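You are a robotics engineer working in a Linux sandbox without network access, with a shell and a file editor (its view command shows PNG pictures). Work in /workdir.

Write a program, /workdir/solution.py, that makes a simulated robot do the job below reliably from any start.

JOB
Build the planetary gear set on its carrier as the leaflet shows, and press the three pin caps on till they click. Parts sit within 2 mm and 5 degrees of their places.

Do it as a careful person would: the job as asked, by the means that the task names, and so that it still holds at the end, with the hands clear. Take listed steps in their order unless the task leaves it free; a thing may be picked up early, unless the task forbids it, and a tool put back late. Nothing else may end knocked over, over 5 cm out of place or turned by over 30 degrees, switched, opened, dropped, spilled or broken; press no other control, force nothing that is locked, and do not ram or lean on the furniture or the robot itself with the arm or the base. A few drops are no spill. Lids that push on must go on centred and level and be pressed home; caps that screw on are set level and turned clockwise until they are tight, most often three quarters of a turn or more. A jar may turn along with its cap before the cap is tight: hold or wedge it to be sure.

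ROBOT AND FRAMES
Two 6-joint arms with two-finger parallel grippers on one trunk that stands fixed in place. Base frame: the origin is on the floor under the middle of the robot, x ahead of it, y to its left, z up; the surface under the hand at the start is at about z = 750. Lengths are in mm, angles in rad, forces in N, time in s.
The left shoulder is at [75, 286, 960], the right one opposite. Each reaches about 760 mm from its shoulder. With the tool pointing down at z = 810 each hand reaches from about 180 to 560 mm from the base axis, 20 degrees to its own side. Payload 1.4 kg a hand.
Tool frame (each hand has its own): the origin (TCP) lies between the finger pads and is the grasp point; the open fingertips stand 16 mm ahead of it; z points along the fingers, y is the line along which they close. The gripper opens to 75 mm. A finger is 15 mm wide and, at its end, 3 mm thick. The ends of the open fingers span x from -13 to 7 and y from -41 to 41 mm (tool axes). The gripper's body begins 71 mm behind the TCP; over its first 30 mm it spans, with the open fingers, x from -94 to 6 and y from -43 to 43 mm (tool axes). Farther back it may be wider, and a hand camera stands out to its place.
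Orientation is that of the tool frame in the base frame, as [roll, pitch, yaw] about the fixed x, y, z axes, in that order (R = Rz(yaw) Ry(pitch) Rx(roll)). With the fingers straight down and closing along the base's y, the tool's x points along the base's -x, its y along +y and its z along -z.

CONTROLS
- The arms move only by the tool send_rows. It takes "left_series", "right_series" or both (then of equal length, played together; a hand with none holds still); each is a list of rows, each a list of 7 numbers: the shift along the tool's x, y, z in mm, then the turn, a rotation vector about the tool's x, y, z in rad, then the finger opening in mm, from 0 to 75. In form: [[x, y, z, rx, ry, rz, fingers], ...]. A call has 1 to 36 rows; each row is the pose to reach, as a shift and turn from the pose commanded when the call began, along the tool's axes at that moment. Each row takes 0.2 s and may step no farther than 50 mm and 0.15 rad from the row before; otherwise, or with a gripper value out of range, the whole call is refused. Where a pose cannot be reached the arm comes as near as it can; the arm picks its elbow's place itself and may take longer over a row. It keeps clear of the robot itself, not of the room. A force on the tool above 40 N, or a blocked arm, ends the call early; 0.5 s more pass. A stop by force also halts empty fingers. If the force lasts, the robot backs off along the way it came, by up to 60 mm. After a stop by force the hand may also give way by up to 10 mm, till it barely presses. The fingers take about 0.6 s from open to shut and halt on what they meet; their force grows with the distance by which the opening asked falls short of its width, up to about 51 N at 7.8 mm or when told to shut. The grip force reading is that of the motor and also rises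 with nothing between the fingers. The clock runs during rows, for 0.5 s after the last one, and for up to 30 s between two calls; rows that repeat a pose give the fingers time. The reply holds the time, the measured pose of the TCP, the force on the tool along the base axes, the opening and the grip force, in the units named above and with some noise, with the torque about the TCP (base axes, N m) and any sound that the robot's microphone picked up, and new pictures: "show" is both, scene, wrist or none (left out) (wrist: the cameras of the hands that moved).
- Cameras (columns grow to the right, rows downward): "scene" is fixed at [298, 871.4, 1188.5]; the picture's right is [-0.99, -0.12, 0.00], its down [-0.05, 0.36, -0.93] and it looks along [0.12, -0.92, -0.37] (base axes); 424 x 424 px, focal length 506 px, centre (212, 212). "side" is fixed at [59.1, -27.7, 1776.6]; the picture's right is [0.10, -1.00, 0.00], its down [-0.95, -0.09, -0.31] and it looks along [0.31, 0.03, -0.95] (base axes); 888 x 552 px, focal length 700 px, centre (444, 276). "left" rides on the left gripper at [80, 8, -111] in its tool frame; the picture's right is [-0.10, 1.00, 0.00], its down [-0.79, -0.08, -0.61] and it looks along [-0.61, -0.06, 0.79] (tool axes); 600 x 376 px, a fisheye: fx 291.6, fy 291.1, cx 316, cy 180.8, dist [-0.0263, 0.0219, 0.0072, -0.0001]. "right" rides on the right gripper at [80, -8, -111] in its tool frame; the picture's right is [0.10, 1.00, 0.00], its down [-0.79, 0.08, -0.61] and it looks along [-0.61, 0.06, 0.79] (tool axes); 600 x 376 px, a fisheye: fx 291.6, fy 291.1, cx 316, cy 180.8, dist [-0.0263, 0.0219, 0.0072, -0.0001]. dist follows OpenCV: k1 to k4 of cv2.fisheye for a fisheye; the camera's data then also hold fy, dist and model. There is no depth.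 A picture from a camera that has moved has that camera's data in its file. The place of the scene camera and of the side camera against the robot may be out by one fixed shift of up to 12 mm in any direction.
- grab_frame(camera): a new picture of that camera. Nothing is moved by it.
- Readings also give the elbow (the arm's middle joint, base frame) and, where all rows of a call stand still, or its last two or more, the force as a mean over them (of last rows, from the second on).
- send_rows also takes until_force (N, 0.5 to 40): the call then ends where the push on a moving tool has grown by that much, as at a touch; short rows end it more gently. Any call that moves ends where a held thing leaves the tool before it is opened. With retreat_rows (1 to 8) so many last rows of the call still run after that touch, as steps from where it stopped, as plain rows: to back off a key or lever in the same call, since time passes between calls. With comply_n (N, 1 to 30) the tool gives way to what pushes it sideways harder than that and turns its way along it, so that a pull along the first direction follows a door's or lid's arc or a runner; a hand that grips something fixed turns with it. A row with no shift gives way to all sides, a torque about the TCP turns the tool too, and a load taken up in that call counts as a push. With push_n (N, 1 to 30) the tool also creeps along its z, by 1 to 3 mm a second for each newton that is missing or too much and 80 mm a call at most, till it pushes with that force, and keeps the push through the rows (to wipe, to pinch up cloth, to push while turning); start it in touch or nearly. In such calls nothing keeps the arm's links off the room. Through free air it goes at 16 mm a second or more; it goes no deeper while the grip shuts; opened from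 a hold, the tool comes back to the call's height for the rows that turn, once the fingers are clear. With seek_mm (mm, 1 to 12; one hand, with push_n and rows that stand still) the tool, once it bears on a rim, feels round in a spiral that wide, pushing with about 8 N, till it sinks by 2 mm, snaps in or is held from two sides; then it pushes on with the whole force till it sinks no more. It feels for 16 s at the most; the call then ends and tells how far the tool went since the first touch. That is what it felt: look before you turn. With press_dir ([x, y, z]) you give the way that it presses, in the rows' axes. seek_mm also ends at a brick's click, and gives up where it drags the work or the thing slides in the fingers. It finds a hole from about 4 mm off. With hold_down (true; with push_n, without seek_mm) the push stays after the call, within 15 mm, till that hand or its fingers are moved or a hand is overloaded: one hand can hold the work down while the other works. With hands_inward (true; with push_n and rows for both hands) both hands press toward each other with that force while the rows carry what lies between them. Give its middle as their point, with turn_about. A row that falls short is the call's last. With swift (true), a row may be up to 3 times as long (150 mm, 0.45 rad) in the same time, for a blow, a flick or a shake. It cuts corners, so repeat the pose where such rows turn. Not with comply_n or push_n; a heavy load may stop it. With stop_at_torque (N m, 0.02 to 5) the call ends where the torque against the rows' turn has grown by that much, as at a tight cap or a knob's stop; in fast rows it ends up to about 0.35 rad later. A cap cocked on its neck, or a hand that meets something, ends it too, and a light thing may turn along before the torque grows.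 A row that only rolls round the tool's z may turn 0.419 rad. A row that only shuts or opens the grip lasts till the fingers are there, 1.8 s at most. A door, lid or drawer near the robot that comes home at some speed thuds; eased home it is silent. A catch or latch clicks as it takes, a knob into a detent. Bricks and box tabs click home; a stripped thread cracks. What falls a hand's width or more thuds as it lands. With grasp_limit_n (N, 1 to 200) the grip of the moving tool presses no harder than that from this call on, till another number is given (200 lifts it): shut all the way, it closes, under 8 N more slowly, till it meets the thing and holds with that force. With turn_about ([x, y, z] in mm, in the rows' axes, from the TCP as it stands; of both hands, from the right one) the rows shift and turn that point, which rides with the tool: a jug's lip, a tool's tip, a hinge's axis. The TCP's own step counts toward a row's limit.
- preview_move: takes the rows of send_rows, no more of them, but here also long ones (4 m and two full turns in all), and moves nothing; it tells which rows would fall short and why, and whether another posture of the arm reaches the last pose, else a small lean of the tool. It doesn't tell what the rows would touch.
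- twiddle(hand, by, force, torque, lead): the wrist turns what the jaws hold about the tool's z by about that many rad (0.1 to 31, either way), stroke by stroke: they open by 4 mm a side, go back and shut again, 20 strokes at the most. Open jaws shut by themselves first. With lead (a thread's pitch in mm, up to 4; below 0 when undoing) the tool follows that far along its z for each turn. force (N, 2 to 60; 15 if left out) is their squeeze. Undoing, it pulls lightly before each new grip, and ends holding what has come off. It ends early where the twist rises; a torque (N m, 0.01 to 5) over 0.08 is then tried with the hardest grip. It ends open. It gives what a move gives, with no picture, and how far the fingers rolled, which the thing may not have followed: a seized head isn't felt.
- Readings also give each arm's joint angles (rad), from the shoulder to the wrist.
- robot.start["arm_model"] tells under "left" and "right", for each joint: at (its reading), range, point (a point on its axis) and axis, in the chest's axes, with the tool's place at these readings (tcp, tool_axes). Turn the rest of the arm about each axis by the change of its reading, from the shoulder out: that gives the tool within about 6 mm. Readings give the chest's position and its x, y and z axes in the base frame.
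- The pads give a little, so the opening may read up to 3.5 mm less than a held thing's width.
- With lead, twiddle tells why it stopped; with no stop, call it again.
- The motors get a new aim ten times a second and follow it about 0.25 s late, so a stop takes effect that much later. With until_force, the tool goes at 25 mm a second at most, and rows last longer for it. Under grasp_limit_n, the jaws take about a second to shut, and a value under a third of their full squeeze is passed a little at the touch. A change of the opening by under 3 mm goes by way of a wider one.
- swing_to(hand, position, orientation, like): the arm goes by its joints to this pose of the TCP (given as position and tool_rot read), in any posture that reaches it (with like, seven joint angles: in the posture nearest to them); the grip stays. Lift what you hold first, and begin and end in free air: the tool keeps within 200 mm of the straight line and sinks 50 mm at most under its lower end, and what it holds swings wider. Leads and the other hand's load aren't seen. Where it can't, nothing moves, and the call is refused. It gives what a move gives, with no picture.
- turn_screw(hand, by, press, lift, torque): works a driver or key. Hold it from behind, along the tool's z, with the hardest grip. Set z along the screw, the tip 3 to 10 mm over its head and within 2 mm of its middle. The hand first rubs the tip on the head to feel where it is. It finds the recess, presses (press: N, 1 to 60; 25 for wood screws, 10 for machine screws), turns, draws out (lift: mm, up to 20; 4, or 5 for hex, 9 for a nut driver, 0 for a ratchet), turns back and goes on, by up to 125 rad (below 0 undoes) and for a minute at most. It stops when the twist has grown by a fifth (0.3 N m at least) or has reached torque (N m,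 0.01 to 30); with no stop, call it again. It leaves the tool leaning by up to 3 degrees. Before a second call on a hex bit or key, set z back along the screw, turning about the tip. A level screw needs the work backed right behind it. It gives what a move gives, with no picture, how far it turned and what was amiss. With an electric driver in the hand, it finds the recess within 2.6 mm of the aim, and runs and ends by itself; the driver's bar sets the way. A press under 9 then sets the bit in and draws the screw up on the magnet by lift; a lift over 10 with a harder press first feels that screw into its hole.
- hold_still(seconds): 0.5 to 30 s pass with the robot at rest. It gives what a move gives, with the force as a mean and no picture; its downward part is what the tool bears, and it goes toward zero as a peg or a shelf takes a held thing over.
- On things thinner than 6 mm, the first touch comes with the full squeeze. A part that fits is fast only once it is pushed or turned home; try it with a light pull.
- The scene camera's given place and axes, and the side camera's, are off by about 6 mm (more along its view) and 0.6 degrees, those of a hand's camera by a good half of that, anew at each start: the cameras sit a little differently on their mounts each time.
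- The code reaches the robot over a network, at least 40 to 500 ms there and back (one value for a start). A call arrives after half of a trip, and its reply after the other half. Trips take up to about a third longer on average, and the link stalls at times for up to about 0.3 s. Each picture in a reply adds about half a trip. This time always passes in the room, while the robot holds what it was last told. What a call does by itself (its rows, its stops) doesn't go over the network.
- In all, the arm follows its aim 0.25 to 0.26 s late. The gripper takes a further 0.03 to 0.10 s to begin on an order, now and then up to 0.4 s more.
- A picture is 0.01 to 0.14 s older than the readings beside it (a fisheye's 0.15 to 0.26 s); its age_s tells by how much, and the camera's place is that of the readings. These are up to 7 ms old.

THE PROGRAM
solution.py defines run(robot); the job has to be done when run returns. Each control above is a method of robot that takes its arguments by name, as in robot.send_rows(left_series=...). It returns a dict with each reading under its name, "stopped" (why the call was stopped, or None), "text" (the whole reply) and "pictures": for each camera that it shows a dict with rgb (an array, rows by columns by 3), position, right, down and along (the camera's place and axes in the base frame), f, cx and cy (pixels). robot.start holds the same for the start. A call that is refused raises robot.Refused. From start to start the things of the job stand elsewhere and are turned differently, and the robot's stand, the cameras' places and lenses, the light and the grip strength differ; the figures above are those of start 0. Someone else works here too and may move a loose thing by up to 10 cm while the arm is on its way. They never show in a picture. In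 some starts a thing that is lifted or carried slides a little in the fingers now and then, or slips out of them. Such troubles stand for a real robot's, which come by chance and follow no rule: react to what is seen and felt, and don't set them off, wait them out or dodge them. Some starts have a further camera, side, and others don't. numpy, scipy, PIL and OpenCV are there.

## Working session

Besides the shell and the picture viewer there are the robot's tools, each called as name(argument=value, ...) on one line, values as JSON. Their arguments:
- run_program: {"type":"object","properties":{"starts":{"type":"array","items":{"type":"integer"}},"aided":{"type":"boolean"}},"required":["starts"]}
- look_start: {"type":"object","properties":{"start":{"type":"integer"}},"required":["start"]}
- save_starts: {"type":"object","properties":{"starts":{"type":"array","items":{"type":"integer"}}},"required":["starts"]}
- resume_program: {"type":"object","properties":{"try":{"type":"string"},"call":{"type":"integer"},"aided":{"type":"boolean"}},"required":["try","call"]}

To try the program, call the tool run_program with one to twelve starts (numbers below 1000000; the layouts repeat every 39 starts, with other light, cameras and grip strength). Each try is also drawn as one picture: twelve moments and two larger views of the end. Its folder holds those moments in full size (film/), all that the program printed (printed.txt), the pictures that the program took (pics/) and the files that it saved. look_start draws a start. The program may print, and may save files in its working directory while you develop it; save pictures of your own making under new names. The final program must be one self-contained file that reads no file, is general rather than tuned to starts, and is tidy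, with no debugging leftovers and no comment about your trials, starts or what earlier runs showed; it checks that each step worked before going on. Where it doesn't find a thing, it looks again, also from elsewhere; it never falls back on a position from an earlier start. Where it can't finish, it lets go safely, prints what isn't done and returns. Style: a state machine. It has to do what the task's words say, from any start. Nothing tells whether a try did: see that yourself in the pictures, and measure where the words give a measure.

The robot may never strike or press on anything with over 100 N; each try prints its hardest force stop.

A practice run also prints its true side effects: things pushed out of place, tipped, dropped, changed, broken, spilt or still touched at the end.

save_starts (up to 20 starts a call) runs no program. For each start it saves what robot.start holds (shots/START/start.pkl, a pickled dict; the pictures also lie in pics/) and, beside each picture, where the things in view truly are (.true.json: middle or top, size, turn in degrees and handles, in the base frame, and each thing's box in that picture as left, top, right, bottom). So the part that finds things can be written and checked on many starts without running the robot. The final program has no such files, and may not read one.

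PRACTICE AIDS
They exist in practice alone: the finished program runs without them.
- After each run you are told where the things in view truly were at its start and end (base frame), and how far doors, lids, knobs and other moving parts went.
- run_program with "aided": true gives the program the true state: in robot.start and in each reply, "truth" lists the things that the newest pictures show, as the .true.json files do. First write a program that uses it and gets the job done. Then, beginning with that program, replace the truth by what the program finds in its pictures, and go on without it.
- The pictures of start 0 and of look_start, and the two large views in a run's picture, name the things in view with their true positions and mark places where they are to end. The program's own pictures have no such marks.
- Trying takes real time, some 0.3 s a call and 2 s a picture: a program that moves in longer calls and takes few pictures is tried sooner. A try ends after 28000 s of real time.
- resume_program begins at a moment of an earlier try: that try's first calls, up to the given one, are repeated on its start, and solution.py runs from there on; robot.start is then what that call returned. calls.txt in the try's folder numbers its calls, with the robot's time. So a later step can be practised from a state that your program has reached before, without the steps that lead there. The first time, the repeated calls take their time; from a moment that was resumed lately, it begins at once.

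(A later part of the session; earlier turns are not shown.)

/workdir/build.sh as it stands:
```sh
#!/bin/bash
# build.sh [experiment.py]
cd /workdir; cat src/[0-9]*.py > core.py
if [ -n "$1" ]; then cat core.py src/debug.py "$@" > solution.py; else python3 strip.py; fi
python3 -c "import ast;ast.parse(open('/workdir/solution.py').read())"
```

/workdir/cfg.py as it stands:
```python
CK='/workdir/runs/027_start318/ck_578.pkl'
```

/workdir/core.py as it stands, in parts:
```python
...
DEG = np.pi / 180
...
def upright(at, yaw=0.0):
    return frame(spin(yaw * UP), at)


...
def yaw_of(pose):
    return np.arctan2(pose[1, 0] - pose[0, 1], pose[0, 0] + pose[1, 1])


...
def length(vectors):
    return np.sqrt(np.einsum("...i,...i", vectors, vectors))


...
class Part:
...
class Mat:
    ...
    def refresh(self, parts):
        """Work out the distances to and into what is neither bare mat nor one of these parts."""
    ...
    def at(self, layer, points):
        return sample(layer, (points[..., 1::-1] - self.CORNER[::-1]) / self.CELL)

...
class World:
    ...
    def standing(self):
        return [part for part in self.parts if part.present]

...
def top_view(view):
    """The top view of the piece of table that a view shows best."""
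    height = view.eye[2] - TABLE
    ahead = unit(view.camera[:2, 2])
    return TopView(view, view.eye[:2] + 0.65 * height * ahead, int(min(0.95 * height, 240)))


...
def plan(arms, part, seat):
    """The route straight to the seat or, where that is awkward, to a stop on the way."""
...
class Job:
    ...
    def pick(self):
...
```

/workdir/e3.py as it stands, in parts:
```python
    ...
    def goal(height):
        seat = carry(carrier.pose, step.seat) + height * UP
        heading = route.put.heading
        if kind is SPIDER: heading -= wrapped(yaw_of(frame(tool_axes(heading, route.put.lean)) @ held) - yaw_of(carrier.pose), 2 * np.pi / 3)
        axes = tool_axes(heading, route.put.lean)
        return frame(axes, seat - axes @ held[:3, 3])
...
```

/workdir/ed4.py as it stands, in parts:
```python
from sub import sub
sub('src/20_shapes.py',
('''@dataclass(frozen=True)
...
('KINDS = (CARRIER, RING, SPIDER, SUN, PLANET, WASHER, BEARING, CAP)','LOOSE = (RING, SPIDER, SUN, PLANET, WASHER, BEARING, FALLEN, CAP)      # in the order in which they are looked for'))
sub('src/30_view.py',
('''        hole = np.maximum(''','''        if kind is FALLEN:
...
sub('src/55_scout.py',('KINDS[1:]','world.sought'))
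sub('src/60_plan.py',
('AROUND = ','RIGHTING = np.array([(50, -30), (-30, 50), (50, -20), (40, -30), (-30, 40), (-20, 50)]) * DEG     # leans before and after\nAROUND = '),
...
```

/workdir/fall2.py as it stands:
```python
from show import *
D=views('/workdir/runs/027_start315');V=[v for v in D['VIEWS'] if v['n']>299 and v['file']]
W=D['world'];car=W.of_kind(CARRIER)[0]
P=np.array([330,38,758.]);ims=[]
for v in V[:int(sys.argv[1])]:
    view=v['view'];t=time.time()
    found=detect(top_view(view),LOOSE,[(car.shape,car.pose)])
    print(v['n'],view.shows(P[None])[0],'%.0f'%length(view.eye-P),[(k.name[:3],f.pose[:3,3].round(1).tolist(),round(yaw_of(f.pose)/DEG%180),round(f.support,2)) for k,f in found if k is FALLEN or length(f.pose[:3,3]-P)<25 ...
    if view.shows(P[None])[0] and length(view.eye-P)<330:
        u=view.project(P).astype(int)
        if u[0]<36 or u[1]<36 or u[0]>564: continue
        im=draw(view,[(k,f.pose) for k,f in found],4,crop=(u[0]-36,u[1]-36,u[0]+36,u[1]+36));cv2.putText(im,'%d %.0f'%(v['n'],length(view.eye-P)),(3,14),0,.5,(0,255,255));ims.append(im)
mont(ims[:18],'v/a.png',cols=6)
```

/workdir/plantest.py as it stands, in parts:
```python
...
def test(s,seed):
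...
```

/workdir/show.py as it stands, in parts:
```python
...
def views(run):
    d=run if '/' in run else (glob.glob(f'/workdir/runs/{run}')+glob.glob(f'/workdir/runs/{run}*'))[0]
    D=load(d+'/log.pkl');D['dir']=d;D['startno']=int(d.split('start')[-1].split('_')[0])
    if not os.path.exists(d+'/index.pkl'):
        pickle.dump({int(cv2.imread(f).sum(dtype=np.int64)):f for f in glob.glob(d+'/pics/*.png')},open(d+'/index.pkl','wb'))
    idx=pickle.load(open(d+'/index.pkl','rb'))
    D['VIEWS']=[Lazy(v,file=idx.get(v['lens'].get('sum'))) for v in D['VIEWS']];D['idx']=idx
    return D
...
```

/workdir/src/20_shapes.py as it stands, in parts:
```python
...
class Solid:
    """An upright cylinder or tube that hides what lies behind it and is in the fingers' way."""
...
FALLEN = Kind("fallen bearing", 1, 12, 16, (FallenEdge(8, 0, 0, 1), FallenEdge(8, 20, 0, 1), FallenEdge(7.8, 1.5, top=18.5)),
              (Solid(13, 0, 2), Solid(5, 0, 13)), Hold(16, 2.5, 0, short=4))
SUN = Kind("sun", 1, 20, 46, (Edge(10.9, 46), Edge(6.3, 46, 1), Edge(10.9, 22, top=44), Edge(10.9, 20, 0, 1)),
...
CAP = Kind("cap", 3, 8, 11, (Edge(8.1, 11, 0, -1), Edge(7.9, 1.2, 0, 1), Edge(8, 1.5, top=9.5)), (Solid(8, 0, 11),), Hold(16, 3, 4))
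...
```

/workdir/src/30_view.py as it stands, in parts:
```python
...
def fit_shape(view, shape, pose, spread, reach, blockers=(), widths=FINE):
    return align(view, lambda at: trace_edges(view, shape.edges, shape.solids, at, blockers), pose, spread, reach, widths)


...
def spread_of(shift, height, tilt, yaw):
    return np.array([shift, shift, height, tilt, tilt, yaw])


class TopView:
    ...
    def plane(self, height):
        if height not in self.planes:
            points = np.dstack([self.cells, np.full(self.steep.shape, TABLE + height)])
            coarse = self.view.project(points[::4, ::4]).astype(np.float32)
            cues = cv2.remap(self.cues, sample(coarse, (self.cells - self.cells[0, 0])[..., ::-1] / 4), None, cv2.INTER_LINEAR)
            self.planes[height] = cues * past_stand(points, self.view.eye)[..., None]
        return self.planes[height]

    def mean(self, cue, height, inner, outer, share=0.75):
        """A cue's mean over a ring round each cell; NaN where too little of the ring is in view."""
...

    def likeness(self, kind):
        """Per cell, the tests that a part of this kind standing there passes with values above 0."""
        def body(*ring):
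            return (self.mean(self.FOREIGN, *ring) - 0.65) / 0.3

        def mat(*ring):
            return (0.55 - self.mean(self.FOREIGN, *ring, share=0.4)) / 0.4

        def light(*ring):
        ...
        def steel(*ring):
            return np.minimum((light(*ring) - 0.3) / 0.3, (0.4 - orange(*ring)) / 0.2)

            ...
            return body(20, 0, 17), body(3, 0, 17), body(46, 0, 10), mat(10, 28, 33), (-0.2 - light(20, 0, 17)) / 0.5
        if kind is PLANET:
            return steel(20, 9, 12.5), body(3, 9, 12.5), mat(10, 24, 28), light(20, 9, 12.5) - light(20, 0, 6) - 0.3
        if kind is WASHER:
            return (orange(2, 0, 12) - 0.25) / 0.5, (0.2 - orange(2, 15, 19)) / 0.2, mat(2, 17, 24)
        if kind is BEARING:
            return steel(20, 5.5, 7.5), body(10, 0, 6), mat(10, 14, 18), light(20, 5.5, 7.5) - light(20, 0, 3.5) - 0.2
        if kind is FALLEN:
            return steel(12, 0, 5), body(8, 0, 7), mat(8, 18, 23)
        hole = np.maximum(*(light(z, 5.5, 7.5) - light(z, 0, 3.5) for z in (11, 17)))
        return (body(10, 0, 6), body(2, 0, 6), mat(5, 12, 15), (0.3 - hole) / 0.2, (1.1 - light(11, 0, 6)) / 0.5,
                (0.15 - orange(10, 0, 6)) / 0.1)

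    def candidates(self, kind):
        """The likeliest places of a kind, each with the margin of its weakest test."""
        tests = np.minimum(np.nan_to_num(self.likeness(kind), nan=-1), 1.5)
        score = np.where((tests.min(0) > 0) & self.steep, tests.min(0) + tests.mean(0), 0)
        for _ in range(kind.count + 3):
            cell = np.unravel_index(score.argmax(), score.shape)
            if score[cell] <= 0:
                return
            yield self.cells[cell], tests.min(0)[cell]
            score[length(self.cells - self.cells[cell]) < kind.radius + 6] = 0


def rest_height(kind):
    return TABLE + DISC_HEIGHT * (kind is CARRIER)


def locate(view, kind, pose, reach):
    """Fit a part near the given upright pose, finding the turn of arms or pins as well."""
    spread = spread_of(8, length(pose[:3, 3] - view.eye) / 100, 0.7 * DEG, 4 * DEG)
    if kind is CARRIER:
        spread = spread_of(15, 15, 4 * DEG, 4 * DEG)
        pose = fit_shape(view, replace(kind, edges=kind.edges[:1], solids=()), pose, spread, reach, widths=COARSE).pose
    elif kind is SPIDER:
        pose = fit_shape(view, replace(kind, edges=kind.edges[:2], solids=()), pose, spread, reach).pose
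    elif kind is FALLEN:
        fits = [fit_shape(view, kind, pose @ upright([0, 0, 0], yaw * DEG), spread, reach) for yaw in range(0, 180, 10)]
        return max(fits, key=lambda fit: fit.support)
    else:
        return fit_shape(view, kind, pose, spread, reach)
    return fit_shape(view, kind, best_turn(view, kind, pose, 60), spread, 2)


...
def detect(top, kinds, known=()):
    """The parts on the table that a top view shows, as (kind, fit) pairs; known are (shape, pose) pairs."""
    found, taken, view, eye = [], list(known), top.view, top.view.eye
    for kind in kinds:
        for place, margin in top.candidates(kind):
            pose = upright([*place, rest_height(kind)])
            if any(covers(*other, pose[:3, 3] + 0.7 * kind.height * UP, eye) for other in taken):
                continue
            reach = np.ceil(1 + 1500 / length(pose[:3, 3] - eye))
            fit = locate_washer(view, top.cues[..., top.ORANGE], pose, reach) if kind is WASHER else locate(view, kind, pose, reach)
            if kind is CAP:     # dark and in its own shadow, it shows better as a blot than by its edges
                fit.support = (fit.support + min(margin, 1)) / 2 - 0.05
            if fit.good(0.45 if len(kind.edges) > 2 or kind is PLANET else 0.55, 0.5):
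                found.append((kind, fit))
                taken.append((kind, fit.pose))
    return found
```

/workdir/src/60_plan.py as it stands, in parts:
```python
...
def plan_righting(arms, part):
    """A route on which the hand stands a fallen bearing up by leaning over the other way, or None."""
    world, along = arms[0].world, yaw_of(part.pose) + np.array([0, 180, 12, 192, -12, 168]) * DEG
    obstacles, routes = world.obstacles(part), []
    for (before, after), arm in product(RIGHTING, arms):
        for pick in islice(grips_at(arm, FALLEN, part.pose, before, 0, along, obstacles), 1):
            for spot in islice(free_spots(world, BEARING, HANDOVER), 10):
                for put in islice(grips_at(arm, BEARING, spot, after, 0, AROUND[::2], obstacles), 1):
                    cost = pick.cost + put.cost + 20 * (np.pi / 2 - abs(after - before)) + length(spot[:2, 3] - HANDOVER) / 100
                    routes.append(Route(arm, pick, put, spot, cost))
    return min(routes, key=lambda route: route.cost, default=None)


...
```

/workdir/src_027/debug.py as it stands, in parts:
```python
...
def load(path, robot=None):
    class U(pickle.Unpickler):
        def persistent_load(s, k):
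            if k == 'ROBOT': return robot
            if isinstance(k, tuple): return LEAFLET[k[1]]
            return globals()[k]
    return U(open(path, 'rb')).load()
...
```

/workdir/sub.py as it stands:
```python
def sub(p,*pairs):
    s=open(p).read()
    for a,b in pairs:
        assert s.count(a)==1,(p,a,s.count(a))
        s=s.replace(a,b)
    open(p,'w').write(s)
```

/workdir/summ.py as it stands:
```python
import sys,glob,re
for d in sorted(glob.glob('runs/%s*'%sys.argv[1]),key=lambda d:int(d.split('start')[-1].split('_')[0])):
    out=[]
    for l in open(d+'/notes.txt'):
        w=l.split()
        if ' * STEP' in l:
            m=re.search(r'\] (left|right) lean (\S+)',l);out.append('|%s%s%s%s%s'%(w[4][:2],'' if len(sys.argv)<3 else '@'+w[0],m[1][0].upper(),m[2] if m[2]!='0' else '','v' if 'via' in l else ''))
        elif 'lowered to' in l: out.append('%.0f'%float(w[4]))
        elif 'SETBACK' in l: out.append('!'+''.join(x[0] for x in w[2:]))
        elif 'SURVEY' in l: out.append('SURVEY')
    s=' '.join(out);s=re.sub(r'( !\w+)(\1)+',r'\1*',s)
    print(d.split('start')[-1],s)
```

```bash
cd /workdir && cat > ed5.py <<'EOF'
from sub import sub
sub('src/30_view.py',
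('''            return steel(12, 0, 5), body(8, 0, 7), mat(8, 18, 23)
''','''            return steel(12, 0, 5), body(8, 0, 7), mat(8, 18, 23), np.abs(self.stripes()) / 0.01 - 1
'''),
('''    def likeness(self, kind):''','''    def stripes(self):
        """Per cell, a complex number with the strength of the stripes around it and twice their direction."""
        slope_x, slope_y = np.gradient(self.plane(14)[..., self.LIGHT])
        squares = (slope_y - 1j * slope_x) ** 2
        return cv2.GaussianBlur(np.dstack([squares.real, squares.imag]), (0, 0), 2.5) @ [1, 1j]

    def likeness(self, kind):'''),
('''        """The likeliest places of a kind, each with the margin of its weakest test."""''','''        """The likeliest poses of a kind, each with the margin of its weakest test."""'''),
('''            yield self.cells[cell], tests.min(0)[cell]
''','''            yaw = np.angle(self.stripes()[cell]) / 2 if kind is FALLEN else 0.0
            yield upright([*self.cells[cell], rest_height(kind)], yaw), tests.min(0)[cell]
'''),
('''        for place, margin in top.candidates(kind):
            pose = upright([*place, rest_height(kind)])
''','''        for pose, margin in top.candidates(kind):
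'''),
('''    elif kind is FALLEN:
        fits = [fit_shape(view, kind, pose @ upright([0, 0, 0], yaw * DEG), spread, reach) for yaw in range(0, 180, 10)]
        return max(fits, key=lambda fit: fit.support)
''',''))
EOF
python3 ed5.py; cat > fall3.py <<'EOF'
from show import *
D=views('/workdir/runs/027_start315');V=[v for v in D['VIEWS'] if v['n']>299 and v['file']]
P=np.array([333,38,758.]);R=[]
for v in V[:int(sys.argv[1])]:
    view=v['view'];top=top_view(view);T=np.nan_to_num(top.likeness(FALLEN),nan=-1);S=top.stripes()
    sx,sy=np.gradient(top.plane(14)[...,1]);E=cv2.GaussianBlur(sx**2+sy**2,(0,0),2.5)
    ok=(T[:3].min(0)>0)&top.steep;score=np.where(ok,np.minimum(T[:3],1.5).min(0)+np.minimum(T[:3],1.5).mean(0),0)
    for _ in range(4):
        c=np.unravel_index(score.argmax(),score.shape)
        if score[c]<=0: break
        p=top.cells[c];true=length(p-P[:2])<10
        f=fit_shape(view,FALLEN,upright([*p,750],np.angle(S[c])/2),spread_of(8,2.5,.7*DEG,4*DEG),np.ceil(1+1500/length(view.eye-[*p,750])))
        R.append((true,v['n'],length(view.eye-[*p,750]),*p,*T[:3,c[0],c[1]],abs(S[c])*100,abs(S[c])/E[c],np.angle(S[c])/2/DEG%180,f.support,yaw_of(f.pose)/DEG%180))
        score[length(top.cells-p)<18]=0
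R=np.array(R);np.set_printoptions(threshold=100000);print(R[R[:,0]==1][:,1:]);F=R[R[:,0]==0];print(len(F));print(F[(F[:,9]>.4)&(F[:,11]>.4)][:,1:])
EOF
OMP_NUM_THREADS=1 timeout 500 python3 fall3.py 60
```

```text
[[303.   304.35 332.79  37.86   1.57   1.15   1.25   1.9    0.91  48.25   0.48  48.84]
 [305.   265.43 330.7   35.74   1.61   1.16   1.25   2.07   0.7   36.95   0.57  38.54]
 [307.   267.54 334.13  37.86   2.     1.17   1.27   3.12   0.95  44.34   0.48  45.51]
 [315.   262.82 333.33  37.31   2.     1.16   1.24   3.32   0.95  44.96   0.52  48.66]
 [317.   321.14 335.99  38.38   1.93   1.12   1.29   4.32   0.98  46.19   0.54  48.52]
 [321.   310.22 332.65  35.69   1.1    1.11   1.23   0.97   0.72  41.44   0.52  44.84]
 [323.   290.82 333.44  35.95   1.46   1.15   1.27   1.1    0.67  42.7    0.68  46.11]
 [338.   266.88 333.06  35.34   2.     1.17   1.26   3.61   0.96  44.98   0.59  46.46]
 [340.   326.37 335.72  35.45   2.     1.16   1.26   3.81   0.97  44.63   0.65  46.34]
 [342.   348.38 334.6   41.3    2.     1.14   1.13   0.32   0.32  55.91   0.72  50.62]
 [344.   331.42 336.83  40.59   2.     1.12   1.06   0.59   0.28  45.52   0.63  46.77]
 [361.   248.74 331.61  38.3    1.47   1.16   1.27   2.28   0.82  43.01   0.54  43.56]
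 [384.   236.51 333.11  35.83   2.     1.17   1.28   3.75   0.96  46.05   0.57  46.82]
 [386.   289.47 335.28  34.92   1.75   1.15   1.3    4.86   0.96  44.38   0.48  46.49]
 [388.   328.13 334.03  37.52   2.     1.17   1.33   1.36   0.54  51.67   0.52  49.5 ]
 [390.   286.2  335.69  37.7    2.     1.17   1.23   2.99   0.96  46.68   0.72  47.49]
 [405.   222.27 331.81  37.85   2.     1.17   1.24   4.03   0.92  46.08   0.63  48.59]
 [407.   265.73 335.42  38.96   1.85   1.16   1.31   3.91   0.97  44.08   0.48  43.16]
 [409.   309.42 334.54  36.06   0.84   0.95   1.25   0.58   0.81  43.39   0.63  44.19]
 [411.   272.89 333.16  36.02   1.16   1.14   1.3    1.12   0.75  42.97   0.62  45.37]]
220
[[ 305.    249.16  388.7   -48.26    1.67    0.99    1.33    2.29    0.75   91.89    0.62   92.02]
 [ 305.    412.87  511.7   206.74    1.19    1.11    0.65    1.39    0.73   23.23    0.41   22.33]
 [ 309.    355.75  390.36 -195.41    1.73    0.84    0.85    1.79    0.9    92.17    0.46   92.51]
 [ 309.    366.03  391.36 -161.41    1.98    0.81    0.79    2.18    0.98   90.29    0.43   89.24]
 [ 313.    300.96  394.42 -185.09    1.61    1.04    0.87    2.33    1.     93.56    0.44   91.89]
 [ 315.    339.36  280.33  264.31    1.66    1.14    1.07    0.14    0.46  150.99    0.43  150.75]
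 [ 317.    314.05  273.99 -107.62    1.78    1.16    0.57    5.72    0.83   45.4     0.41   48.67]
 [ 319.    277.07  257.29  -99.45    1.18    1.02    0.57   13.95    0.75  107.38    0.65  107.14]
 [ 323.    263.23  390.44  -49.05    1.31    1.12    1.08    2.55    0.8    94.62    0.46   92.24]
 [ 323.    255.26  392.44  -85.05    1.49    1.1     0.74    4.41    1.     92.47    0.41   91.79]
 [ 325.    309.86  552.27 -186.92    1.63    1.1     0.5     7.21    0.85   67.51    0.41   69.33]
 [ 325.    288.49  496.27  -32.92    1.49    1.12    0.48    2.5     0.55  129.05    0.41  129.28]
 [ 327.    284.76  484.14 -406.26    2.      1.06    1.13    7.46    0.98   94.26    0.75   92.81]
 [ 327.    326.81  551.14 -171.26    1.7     1.13    0.44    2.43    0.66  125.3     0.59  121.48]
 [ 334.    329.71  547.37  220.21    1.09    1.09    0.67    2.8     0.92   45.42    0.41   42.92]
 [ 336.    305.11  390.4   -82.      1.6     1.16    0.75    3.53    0.99   92.73    0.46   91.18]
 [ 340.    332.87  270.72  265.45    1.58    1.14    0.64    0.32    0.44   10.13    0.41   12.42]
 [ 342.    383.33  519.6   309.3     0.9     1.14    0.77    0.68    0.92  171.04    0.41  172.35]
 [ 346.    274.49  494.5   307.7     1.72    1.07    0.92    4.39    0.77   16.      0.46   17.42]
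 [ 346.    284.11  512.5   310.7     1.46    1.08    0.74    5.67    0.87  179.39    0.43    0.03]
 [ 354.    327.26  269.31  282.42    2.      0.52    0.01    0.28    0.54   58.93    0.48   59.49]
 [ 357.    298.14  535.66 -176.25    2.      0.97    0.52    9.12    0.55   50.01    0.5    52.28]
 [ 357.    312.11  550.66 -191.25    1.62    1.1     0.47   10.54    0.86   46.5     0.43   49.29]
 [ 359.    404.4   636.82 -225.09    1.84    0.97    1.05    6.46    0.87  130.28    0.48  130.04]
 [ 359.    274.25  395.82 -194.09    1.76    1.09    0.92    4.52    0.93   82.67    0.62   89.44]
 [ 359.    341.64  526.82  143.91    1.71    0.94    0.69    1.88    0.44  114.04    0.46  112.77]
 [ 363.    252.86  260.39  -90.21    1.69    1.13    0.72   21.82    0.75   36.36    0.41   36.85]
 [ 365.    347.01  339.54 -391.11    1.3     1.14    1.11    3.39    0.57    9.62    0.48    7.29]
 [ 365.    328.14  392.54 -194.11    1.8     0.84    0.82    1.12    0.66   91.59    0.41   90.26]
 [ 367.    366.61  473.99 -393.95    2.      1.06    1.06    0.73    0.91    5.19    0.48    9.14]
 [ 367.    318.95  383.99 -388.95    1.13    1.1     1.22    2.84    0.47  175.18    0.57  175.7 ]
 [ 369.    307.73  428.   -398.22    1.93    1.17    1.13    1.08    0.58    2.25    0.43    1.23]
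 [ 369.    230.67  397.   -196.22    1.58    0.86    0.85    3.95    0.91   86.84    0.54   86.69]
 [ 373.    324.52  534.45 -181.78    0.78    1.07    0.44    6.99    0.64  138.84    0.57  135.19]
 [ 373.    337.52  554.45 -174.78    1.49    1.14    0.12    1.46    0.52  100.43    0.43  104.05]
 [ 375.    257.42  476.76 -402.39    2.      1.17    0.82    0.05    0.98   94.34    0.55   93.69]
 [ 375.    239.4   430.76 -403.39    2.      1.17    0.69    0.03    0.77   94.25    0.46   93.78]
 [ 379.    325.79  385.66 -418.86    1.62    0.72    0.12    3.92    0.91    1.31    0.46    0.06]
 [ 382.    239.58  390.5   -47.52    1.43    1.14    0.88    3.35    0.64   92.7     0.44   94.82]
 [ 382.    310.09  396.5  -190.52    1.65    1.05    0.78    2.39    0.97   91.15    0.43   91.29]
 [ 394.    258.58  527.28  207.51    1.53    1.09    0.84    4.34    0.6    18.08    0.41   15.61]
 [ 394.    282.91  524.28  312.51    1.49    1.16    0.71    2.9     0.83  166.41    0.59  169.62]
 [ 396.    284.53  549.91  286.5     2.      1.15    0.58    5.01    0.74  132.23    0.41  133.06]
 [ 396.    289.07  478.91  210.5     1.9     1.16    0.5    12.81    0.54  140.89    0.46  137.81]
 [ 398.    309.95  547.91  290.17    1.57    1.16    0.81    3.79    0.89  136.68    0.55  137.37]
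 [ 407.    261.31  262.42  -91.04    2.      1.01    0.55   13.33    0.67   13.57    0.41   14.11]
 [ 409.    309.03  389.54  -53.94    1.53    1.04    0.81    2.49    0.99   93.26    0.46   92.68]
 [ 409.    305.58  391.54 -164.94    1.63    0.98    0.7     1.97    0.99   90.62    0.41   90.29]
 [ 413.    284.82  543.6  -195.67    2.      1.11    0.91    8.29    0.69    2.22    0.5     2.17]
 [ 413.    274.38  531.6  -180.67    1.5     0.71    0.88    9.55    0.45  115.37    0.5   113.7 ]
 [ 417.    289.87  611.12 -369.97    1.6     1.03    0.5     1.28    0.55  175.47    0.5   173.39]
 [ 417.    257.11  531.12 -182.97    0.83    1.07    0.5     9.74    0.48  117.64    0.52  121.96]
 [ 419.    291.92  391.99  -95.02    0.8     1.13    0.84    5.22    0.99   90.19    0.41   92.55]
 [ 419.    276.96  393.99 -118.02    0.75    1.1     0.72    6.95    0.99   91.87    0.41   91.91]
 [ 419.    264.68  474.99 -414.02    2.      1.17    0.48    4.5     0.9   178.14    0.41  179.54]
 [ 423.    334.    383.91 -445.94    0.44    0.65    1.01    1.16    0.89   85.79    0.52   85.04]
 [ 423.    312.15  277.91  -91.94    0.89    0.89    0.34    2.44    0.58   91.25    0.42   92.92]
 [ 426.    273.64  492.42  -54.29    1.99    1.16    1.15   10.06    0.71   51.74    0.42   54.36]]
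```

```bash
cd /workdir && python3 - <<'EOF'
from sub import sub
sub('src/30_view.py',("return steel(12, 0, 5), body(8, 0, 7), mat(8, 18, 23), np.abs(self.stripes()) / 0.01 - 1","return steel(12, 0, 5), (body(8, 0, 7) - 0.8) * 3, (mat(8, 17, 22) - 0.95) * 3, np.abs(self.stripes()) * 100 - 0.5"))
EOF
OMP_NUM_THREADS=1 timeout 500 python3 fall2.py 60 | grep -v "\[\]"
```

```text
303 True 296 [('fal', [331.1, 36.6, 749.7], 47, 0.52)] 1.2
305 True 259 [('fal', [334.6, 35.6, 748.7], 38, 0.46)] 0.9
307 True 259 [('fal', [334.4, 38.6, 747.4], 45, 0.57)] 1.4
315 True 254 [('fal', [332.5, 38.9, 749.5], 48, 0.52)] 1.3
317 True 311 [('fal', [331.7, 39.4, 750.5], 47, 0.54), ('cap', [337.1, 43.8, 748.8], 180, np.float32(0.51))] 1.0
321 True 304 [('fal', [332.5, 37.5, 749.9], 46, 0.52)] 1.2
323 True 285 [('fal', [333.9, 38.3, 748.8], 48, 0.62)] 1.5
338 True 258 [('fal', [332.5, 36.7, 748.7], 46, 0.59)] 1.4
340 True 316 [('fal', [331.3, 36.3, 750.3], 47, 0.65)] 1.2
342 True 344 [('fal', [333.4, 38.0, 749.3], 48, 0.8)] 1.0
344 True 327 [('fal', [334.5, 38.6, 749.5], 46, 0.61)] 1.3
361 True 241 [('fal', [333.1, 39.9, 748.3], 44, 0.46)] 1.1
367 True 332 [('fal', [378.9, -390.9, 748.3], 176, 0.57), ('fal', [475.1, -394.0, 749.7], 10, 0.5)] 0.9
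369 False 326 [('fal', [429.0, -402.1, 751.5], 1, 0.46)] 1.2
384 True 228 [('fal', [333.0, 37.5, 747.8], 47, 0.57)] 1.4
386 True 280 [('fal', [333.0, 36.2, 749.3], 42, 0.45)] 1.2
388 True 320 [('fal', [339.8, 32.9, 751.2], 48, 0.54)] 1.0
390 True 278 [('fal', [334.2, 37.2, 748.5], 48, 0.76)] 1.2
405 True 214 [('fal', [333.2, 38.9, 749.2], 47, 0.5)] 1.1
407 True 256 [('fal', [333.2, 39.3, 750.2], 43, 0.48), ('fal', [352.3, -95.2, 750.5], 73, 0.45)] 0.8
409 True 303 [('fal', [335.1, 38.4, 747.8], 48, 0.54)] 1.1
411 True 267 [('fal', [333.5, 37.6, 749.3], 46, 0.61)] 1.1
```

View /workdir/v/a.png

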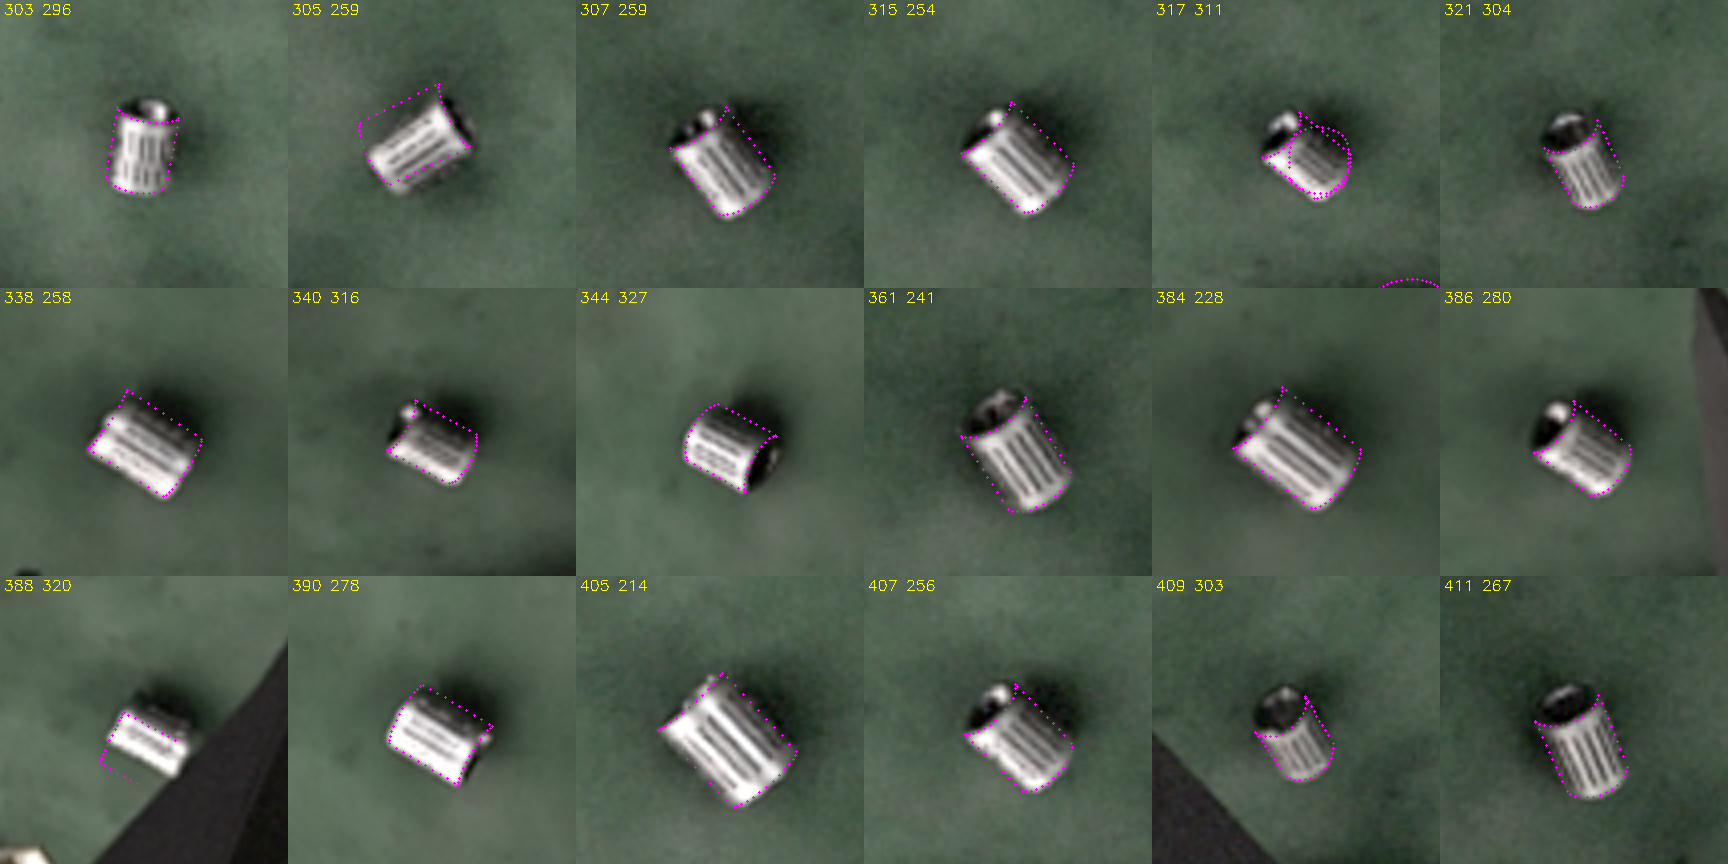

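```bash
cd /workdir && python3 - <<'EOF'
from sub import sub
sub('src/30_view.py',("            if kind is CAP:     # dark and in its own shadow, it shows better as a blot than by its edges","            if kind in (CAP, FALLEN):       # partly lost in their own shadows, these show better as blots than by their edges"))
sub('src/20_shapes.py',("Solid(13, 0, 2)","Solid(16, 0, 2)"))
EOF
OMP_NUM_THREADS=1 timeout 500 python3 fall2.py 60 | grep -v "\[\]" | cut -c1-150; cat > fall4.py <<'EOF'
from lib import *
job,_=load('runs/027_start315/ck_300.pkl');W=job.world
rng=np.random.default_rng(int(sys.argv[1]));n=ok=0;t0=time.time()
while time.time()-t0<400 and n<40:
    p=np.array([rng.uniform(200,580),rng.uniform(-280,330)])
    W.mat.refresh(W.standing())
    if W.mat.at(W.mat.room,p[None])[0]<25 or min(length(q.place-p)-q.kind.radius for q in W.standing())<28: continue
    part=Part(FALLEN,upright([*p,750],rng.uniform(0,np.pi)),belief=3);W.parts.append(part);t=time.time()
    r=plan(job.arms,part,job.seat);W.parts.pop();n+=1;ok+=bool(r)
    print(p.round(),'%3.0f'%(yaw_of(part.pose)/DEG),r and (r.arm.hand,round(r.pick.lean/DEG),round(r.pick.heading/DEG),round(r.put.lean/DEG),round(r.put.heading/DEG),r.goal[:2,3].tolist(),round(r.cost,1)),'%.1fs'%(time.time()-t),flush=True)
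print(ok,n)
EOF
OMP_NUM_THREADS=1 timeout 500 python3 fall4.py 0
```

```text
303 True 296 [('fal', [331.1, 36.6, 749.7], 47, np.float64(0.67))] 1.2
305 True 259 [('fal', [334.6, 35.6, 748.7], 38, np.float64(0.61))] 0.9
307 True 259 [('fal', [334.4, 38.6, 747.4], 45, np.float64(0.73))] 1.4
315 True 254 [('fal', [332.5, 38.9, 749.5], 48, np.float64(0.65))] 1.3
317 True 311 [('fal', [331.7, 39.4, 750.5], 47, np.float64(0.68))] 0.9
321 True 304 [('fal', [332.5, 37.5, 749.9], 46, np.float64(0.6))] 1.2
323 True 285 [('fal', [333.9, 38.3, 748.8], 48, 0.76)] 1.5
338 True 258 [('fal', [332.5, 36.7, 748.7], 46, np.float64(0.71))] 1.4
340 True 316 [('fal', [331.3, 36.3, 750.3], 47, np.float64(0.73))] 1.1
342 True 344 [('fal', [333.4, 38.0, 749.3], 48, np.float64(0.5))] 1.1
361 True 241 [('fal', [333.1, 39.9, 748.3], 44, np.float64(0.66))] 1.2
367 True 332 [('fal', [378.9, -390.9, 748.3], 176, np.float64(0.58))] 1.0
369 False 326 [('fal', [475.4, -394.9, 748.7], 3, np.float64(0.51))] 1.4
384 True 228 [('fal', [333.0, 37.5, 747.8], 47, 0.73)] 1.5
386 True 280 [('fal', [333.0, 36.2, 749.3], 42, np.float64(0.66))] 1.2
388 True 320 [('fal', [339.8, 32.9, 751.2], 48, 0.72)] 1.0
390 True 278 [('fal', [334.2, 37.2, 748.5], 48, np.float64(0.75))] 1.2
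400 True 405 [('fal', [384.2, 180.6, 750.4], 26, 0.55)] 1.0
405 True 214 [('fal', [333.2, 38.9, 749.2], 47, np.float64(0.64))] 1.2
407 True 256 [('fal', [333.2, 39.3, 750.2], 43, 0.69)] 0.8
409 True 303 [('cap', [338.8, 42.8, 749.4], 0, np.float32(0.56))] 1.2
411 True 267 [('fal', [333.5, 37.6, 749.3], 46, np.float64(0.71))] 1.1
[ 442. -115.]   7 ('left', 50, -5, -30, 260, [320.0, 24.0], np.float64(4.0)) 2.0s
[ 361. -263.]  22 ('right', -30, 22, 50, 100, [320.0, 24.0], np.float64(3.8)) 1.7s
[434. -46.] 179 ('left', 50, 347, -30, 260, [320.0, 24.0], np.float64(3.9)) 2.1s
[573. 138.] 117 ('left', 50, 297, -30, 260, [320.0, 24.0], np.float64(4.0)) 1.1s
[251. 160.]  95 ('left', -30, 287, 50, 300, [320.0, 24.0], np.float64(3.7)) 2.7s
[318.  16.] 160 ('right', -30, 328, 50, 80, [296.0, 72.0], np.float64(4.7)) 2.4s
[426. -74.]  70 ('right', 50, 82, -30, 340, [320.0, 24.0], np.float64(4.4)) 2.0s
[ 437. -229.] 150 ('left', 50, 318, -30, 260, [320.0, 24.0], np.float64(3.8)) 2.0s
[ 499. -134.] 158 ('left', 50, 350, -30, 260, [320.0, 24.0], np.float64(4.1)) 2.2s
[257.  -5.] 143 ('right', -30, 335, 50, 100, [320.0, 24.0], np.float64(4.3)) 2.1s
[ 288. -248.]  73 ('left', 50, 253, -30, 260, [320.0, 24.0], np.float64(3.9)) 2.7s
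[ 275. -225.] 104 ('left', 50, 272, -30, 260, [320.0, 24.0], np.float64(3.9)) 2.7s
[314. 130.]  36 ('left', -30, 24, 50, 300, [320.0, 24.0], np.float64(4.4)) 2.1s
[552. -11.] 172 ('left', 50, 364, -30, 260, [320.0, 24.0], np.float64(3.9)) 2.2s
[436. 327.] 171 ('left', 50, 339, -30, 260, [320.0, 24.0], np.float64(3.8)) 1.2s
[ 568. -271.] 155 ('right', 50, 347, -30, 340, [320.0, 24.0], np.float64(4.0)) 1.1s
[301.  49.]  80 ('left', -30, 272, 50, 300, [344.0, 0.0], np.float64(4.0)) 2.0s
[ 554. -255.] 132 ('right', 50, 324, -30, 340, [320.0, 24.0], np.float64(4.2)) 1.2s
[ 433. -263.] 129 ('left', 50, 309, -30, 260, [320.0, 24.0], np.float64(3.9)) 2.5s
[395. 287.]  12 ('left', 50, 0, -30, 260, [320.0, 24.0], np.float64(3.8)) 1.6s
[ 520. -239.]  62 ('right', 50, 50, -30, 340, [320.0, 24.0], np.float64(4.2)) 1.2s
[ 286. -204.]  52 ('right', -30, 40, 50, 100, [320.0, 24.0], np.float64(3.8)) 1.8s
[310. -28.] 147 ('right', -30, 339, 50, 40, [356.0, -36.0], np.float64(4.6)) 2.9s
[340.  57.] 107 ('left', -30, 275, 50, 300, [320.0, 0.0], np.float64(3.9)) 2.5s
[358. 226.]   2 ('left', -30, 2, 50, 300, [320.0, 24.0], np.float64(3.6)) 0.6s
[ 339. -232.] 117 ('right', -30, 309, 50, 100, [320.0, 24.0], np.float64(4.1)) 1.4s
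[ 529. -244.]  69 ('right', 50, 57, -30, 340, [320.0, 24.0], np.float64(4.2)) 1.2s
[363.  18.] 176 ('left', 40, 344, -30, 0, [296.0, 24.0], np.float64(7.5)) 2.2s
[495. -92.]  49 ('right', 50, 37, -30, 340, [320.0, 24.0], np.float64(4.0)) 1.4s
[578. -87.]  33 ('right', 50, 21, -30, 340, [320.0, 24.0], np.float64(4.0)) 1.2s
[552. 176.] 155 ('left', 50, 347, -30, 260, [320.0, 24.0], np.float64(4.8)) 1.1s
[ 294. -194.] 121 ('left', 50, 289, -30, 260, [320.0, 24.0], np.float64(3.8)) 2.2s
[ 472. -178.]  71 ('right', 50, 59, -30, 340, [320.0, 24.0], np.float64(4.2)) 1.5s
[ 417. -276.] 139 ('left', 50, 307, -30, 260, [320.0, 24.0], np.float64(4.0)) 2.6s
[572.  80.]  58 ('right', 50, 70, -30, 340, [320.0, 24.0], np.float64(5.1)) 1.6s
[271. 130.]  35 ('left', -20, 35, 50, 300, [320.0, 24.0], np.float64(9.8)) 0.3s
[ 566. -236.]  90 ('right', 50, 78, -30, 340, [320.0, 24.0], np.float64(4.5)) 1.8s
[ 483. -172.]  70 ('right', 50, 58, -30, 340, [320.0, 24.0], np.float64(4.1)) 1.4s
[456. -86.] 128 ('left', 50, 320, -30, 260, [320.0, 24.0], np.float64(3.8)) 2.9s
[375.  30.] 142 ('left', 50, 322, -30, 0, [308.0, 24.0], np.float64(3.8)) 2.7s
40 40
```

```bash
cd /workdir && python3 - <<'EOF'
from sub import sub
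sub('src/60_plan.py',("np.array([0, 180, 12, 192, -12, 168]) * DEG\n    obstacles, routes","np.array([0, np.pi])\n    obstacles, routes"))
EOF
OMP_NUM_THREADS=1 timeout 500 python3 fall4.py 1 | grep "None\|^[0-9]"; echo "CK='/workdir/runs/027_start315/ck_300.pkl'
Job.measurings = 0
Job.ring_error = np.inf" > cfg.py; ./build.sh dev_run.py cfg.py
```

```text
[273. 209.]  34 None 0.0s
39 40
```

resume_program(try="runs/027_start315", call=300)

```text
start 315: the program ran to its end; ended at 1906 s after 440 calls; force stops 0; side effects: none; picture: runs/030_start315/film.png
truly, at the start (base frame, mm): pinion washer middle [348.0, 1.0, 751.0], turned -83.0 degrees; needle bearing middle [262.0, 198.0, 760.0], turned 75.0 degrees; planet pinion middle [246.0, -102.0, 760.0], turned 61.0 degrees; pinion washer middle [313.0, -58.0, 751.0], turned -68.0 degrees; needle bearing middle [351.0, 127.0, 760.0], turned -10.0 degrees; planet pinion middle [515.0, -195.0, 760.0], turned 125.0 degrees; pinion washer middle [445.0, -141.0, 751.0], turned -57.0 degrees; needle bearing middle [270.0, -267.0, 760.0], turned 97.0 degrees; planet pinion middle [466.0, -55.0, 760.0], turned -37.0 degrees; sun pinion middle [313.0, 187.0, 773.0], turned -14.0 degrees; ring gear middle [501.0, 242.0, 759.0], turned -97.0 degrees; carrier spider middle [289.0, 295.0, 758.0], turned 116.0 degrees; pin cap middle [379.0, 179.0, 755.0], turned 160.0 degrees; pin cap middle [557.0, -59.0, 755.0], turned 15.0 degrees; pin cap middle [328.0, -105.0, 755.0], turned 22.0 degrees; planet carrier middle [445.0, 65.0, 786.0], turned -90.0 degrees
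truly, at the end (base frame, mm): pinion washer middle [473.0, 82.0, 781.0], turned -45.0 degrees; needle bearing middle [417.0, 82.0, 792.0], turned 77.0 degrees; planet pinion middle [417.0, 82.0, 792.0], turned 88.0 degrees; pinion washer middle [416.0, 82.0, 781.0], turned -45.0 degrees; needle bearing middle [473.0, 82.0, 792.0], turned 13.0 degrees; planet pinion middle [445.0, 33.0, 792.0], turned 135.0 degrees; pinion washer middle [445.0, 33.0, 781.0], turned 143.0 degrees; planet pinion middle [473.0, 82.0, 792.0], turned 17.0 degrees; sun pinion middle [445.0, 65.0, 805.0], turned 22.0 degrees; ring gear middle [445.0, 65.0, 789.0], turned -72.0 degrees; carrier spider middle [452.0, 69.0, 810.0], turned 30.0 degrees; pin cap middle [416.0, 82.0, 812.0], turned 151.0 degrees; pin cap middle [445.0, 32.0, 812.0], turned 75.0 degrees; pin cap middle [473.0, 82.0, 812.0], turned 93.0 degrees; red plug middle [310.0, -412.0, 758.0], turned 0.0 degrees; yellow plug middle [355.0, -412.0, 758.0], turned 0.0 degrees
left to do 0 real 1784
```

```bash
cd /workdir; grep -v "carrier \[" runs/030_start315/notes.txt | head -60 | cut -c1-170; grep "RING\|force\|SETB" runs/030_start315/notes.txt | cut -c1-100; python3 summ.py 030; python3 show.py runs/030_start315 n:316-350 2
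```

```text
0 STATE choose
0 STATE search
0 * SEARCH bearing [321.01  25.64 750.  ]
307 STATE choose
307 STATE search
307 * SEARCH bearing [ 294.09 -262.46  750.  ]
313 STATE choose
313 STATE inspect
316 inspected fallen bearing [332.75  38.26 750.  ] 4.0 [0. 0. 0.] 1
316 STATE pick
316 * STEP 5 fallen bearing [332.75  38.26 750.  ] left lean -30 pick 227 put 280 cost 4.7 via [296. -12.]
318 pregrasp fallen bearing [ 1.42 -0.49 -0.14] 0.57 1.00
319 descend [ 0.42 -0.62 25.42] [-0.57  0.15  0.26] lead [-0.13  0.19  0.  ] lag 0.0 [0.1 1.  0.4]
320 descend [ 0.92 -1.02 18.22] [-0.44 -0.19  0.09] lead [-0.28  0.31  0.  ] lag 0.0 [ 0.2 -1.2  0. ]
321 descend [-0.18  0.48 11.42] [ 0.02  0.02 -0.01] lead [ 0.05 -0.14  0.  ] lag 0.0 [-0.7  2.1  1. ]
322 descend [ 0.02 -0.12  4.22] [ 0.18  0.13 -0.12] lead [-0.01  0.04  0.  ] lag 0.0 [0.1 1.4 1.1]
323 descend [ 0.82 -0.32  1.42] [-0.17  0.02  0.12] lead [-0.25  0.1  -1.42] lag 1.4 [-0.4  0.7  0.6]
324 descend [ 0.62 -0.32  0.32] [0.02 0.09 0.13] lead [-0.62  0.32 -2.82] lag 2.8 [-0.9  2.8  3.3]
325 gripped 14.5 [-0.24  1.31  0.6 ] held [-3.59  0.   21.21]
326 gauge [-0.09 -2.13  0.03] [-0.43  0.05  0.66] 0.61 0.67
328 STATE set_aside
328 low 0.53 [838, 839, 839, 840, 841, 842, 842, 842, 842, 842, 842, 841, 840, 839, 838, 837, 835, 835] high 878
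330 held 0.9:0.24 -1.1:0.25 -6.0:0.09 -8.8:0.09 [-0.07 -0.04] [0.27 0.09 0.02]
331 descend [-0.87  1.1  19.95] [ 0.77 -0.13 -0.18] lead [ 0.26 -0.33  0.  ] lag 0.0 [0.3 0.6 0.6]
332 descend [-0.27  0.6  12.35] [ 0.37 -0.04 -0.15] lead [ 0.08 -0.18  0.  ] lag 0.0 [-0.6  0.5 -0.6]
333 descend [ 0.33 -1.1   6.75] [-0.32 -0.24 -0.01] lead [-0.1   0.33 -1.4 ] lag 1.4 [-0.1  0.3  0.8]
334 descend [ 1.43 -4.9   5.75] [-1.44 -0.86 -0.19] lead [-1.43  4.9  -7.15] lag 7.1 [-0.8  1.6  0.5]
335 descend [ 1.23 -3.7   5.95] [-0.9  -0.33 -0.28] lead [ -7.85  12.71 -10.23] lag 10.6 [ 2.1 -1.3 -1.5]
337 STATE choose
337 STATE inspect
340 inspected bearing [298.86 -11.96 750.  ] 4.0 [0. 0. 0.] 1
340 STATE pick
340 * STEP 5 bearing [298.86 -11.96 750.  ] left lean 10 pick 310 put 320 cost 0.5 
342 pregrasp bearing [1.4  0.96 0.12] 0.72 1.00
343 descend [-0.29 -0.52 24.6 ] [-0.32  0.02  0.08] lead [0.09 0.16 0.  ] lag 0.0 [-1.7  1.1  0.2]
344 descend [-0.19 -0.12 17.4 ] [-0.12  0.01  0.1 ] lead [0.06 0.04 0.  ] lag 0.0 [-0.5  0.5  0.1]
345 descend [ 0.61 -0.12 11.7 ] [-0.22 -0.05  0.1 ] lead [-0.18  0.04 -1.3 ] lag 1.3 [-0.3  0.   0.3]
346 descend [0.11 0.38 3.7 ] [ 0.1   0.21 -0.08] lead [-0.03 -0.11  0.  ] lag 0.0 [-0.8  0.7 -0.6]
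347 descend [ 0.41 -0.62 -0.  ] [ 0.08  0.13 -0.19] lead [-0.12  0.19  0.  ] lag 0.0 [-0.4  1.  -0.1]
348 gripped 14.3 [ 0.67 -0.69 -0.09] held [ 2.    0.   23.99]
349 gauge [-0.12  0.43  0.01] [ 0.09  0.07 -0.01] 0.52 0.51
351 STATE place
351 low 0.49 [838, 838, 837, 837, 837, 848, 856, 856, 856, 856] high 878
353 held -0.1:0.52 -0.2:0.52 -6.4:0.12 -10.4:0.14 [0.01 0.05] [-0.    0.14  0.  ]
354 descend [-2.68  2.38  5.83] [0.54 0.07 0.19] lead [ 0.8  -0.71  0.  ] lag 0.0 [-0.5  0.6 -0.1]
355 descend [ 2.12 -0.52  3.53] [-0.23 -0.45  0.18] lead [-2.12  0.52 -3.53] lag 3.5 [-1.1 -0.3  0.1]
356 descend [ 0.62  1.18 -4.57] [0.21 0.01 0.11] lead [-0.19 -0.35  0.  ] lag 0.0 [-4.8  4.  -0.2]
357 held -0.0:0.48 -0.3:0.39 -5.5:0.06 -10.0:0.18 [-0.07  0.04] [-0.18 -0.04 -0.  ]
358 descend [ 1.62 -1.91 36.17] [-0.2  -0.61  0.05] lead [-1.62  1.91 -4.1 ] lag 3.7 [ 2.4 -0.2  0.8]
359 descend [-1.28  0.69 28.77] [0.18 0.61 0.05] lead [-3.62  2.01 -3.16] lag 3.3 [-0.9  1.6  0.1]
360 descend [-0.98 -0.31 22.37] [ 0.26  0.69 -0.12] lead [-3.55  2.82 -3.88] lag 3.9 [-3.6  2.6  0.4]
361 descend [-0.78 -0.41 16.57] [ 0.3   0.65 -0.05] lead [-4.12  3.15 -5.05] lag 5.1 [ 1.5 -0.7  0.7]
362 descend [-0.58  0.09  9.37] [ 0.17  0.45 -0.04] lead [-4.45  2.73 -3.66] lag 3.7 [-3.4  3.1  0.3]
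363 descend [-0.78 -0.51  2.97] [ 0.18  0.61 -0.06] lead [-4.36  3.43 -4.26] lag 4.3 [ 1.4 -1.2  0.4]
364 descend [-0.68 -0.21  2.57] [ 0.04  0.34 -0.04] lead [-2.87  2.23 -6.87] lag 6.9 [-1.   1.1  0.8]
365 descend [-0.88 -0.61  2.77] [-0.09  0.23 -0.04] lead [-3.83  3.33 -9.62] lag 9.7 [ 0.5 -0.8  1.5]
365 *   lowered to -0.2 [-0.87 -0.65 -0.19] [ 0.5 -0.8  1.5]
368 STATE check
370 seated? bearing base 0.56 -0.1:0.47 0.85
370 STATE choose
579 * RING [-1.26  0.05 -0.  ]
588 force 1.2 place -61.95 left 1.27 lead 4.6 [-2.1  0.4  0.1]
590 force 1.4 place -61.73 left 1.16 lead 5.8 [-1.3 -1.1  0.7]
592 force 1.6 place -61.67 left 1.21 lead 6.9 [-2.1  1.1 -0.2]
594 force 1.7 place -61.68 left 1.24 lead 7.9 [-1.4  0.   1.7]
596 force 1.9 place -61.59 left 1.15 lead 9.0 [-0.7 -0.3 -0.1]
598 force 2.1 place -61.56 left 1.12 lead 10.0 [-2.2 -0.8  1.5]
600 force 2.3 place -60.65 left 0.21 lead 10.3 [-2.6  1.4 -0.1]
607 * RING [ 0.02  0.05 -0.  ]
739 * RING [-0.23 -0.1  -0.  ]
315 |faL-30v |beL10 -0 |suL -0 |plL20 -1 |plL -2 |plR10v |plL10 -0 |riL -1 |spL 0 |caL10 2 |caL10 1 |caR30 1
6
```

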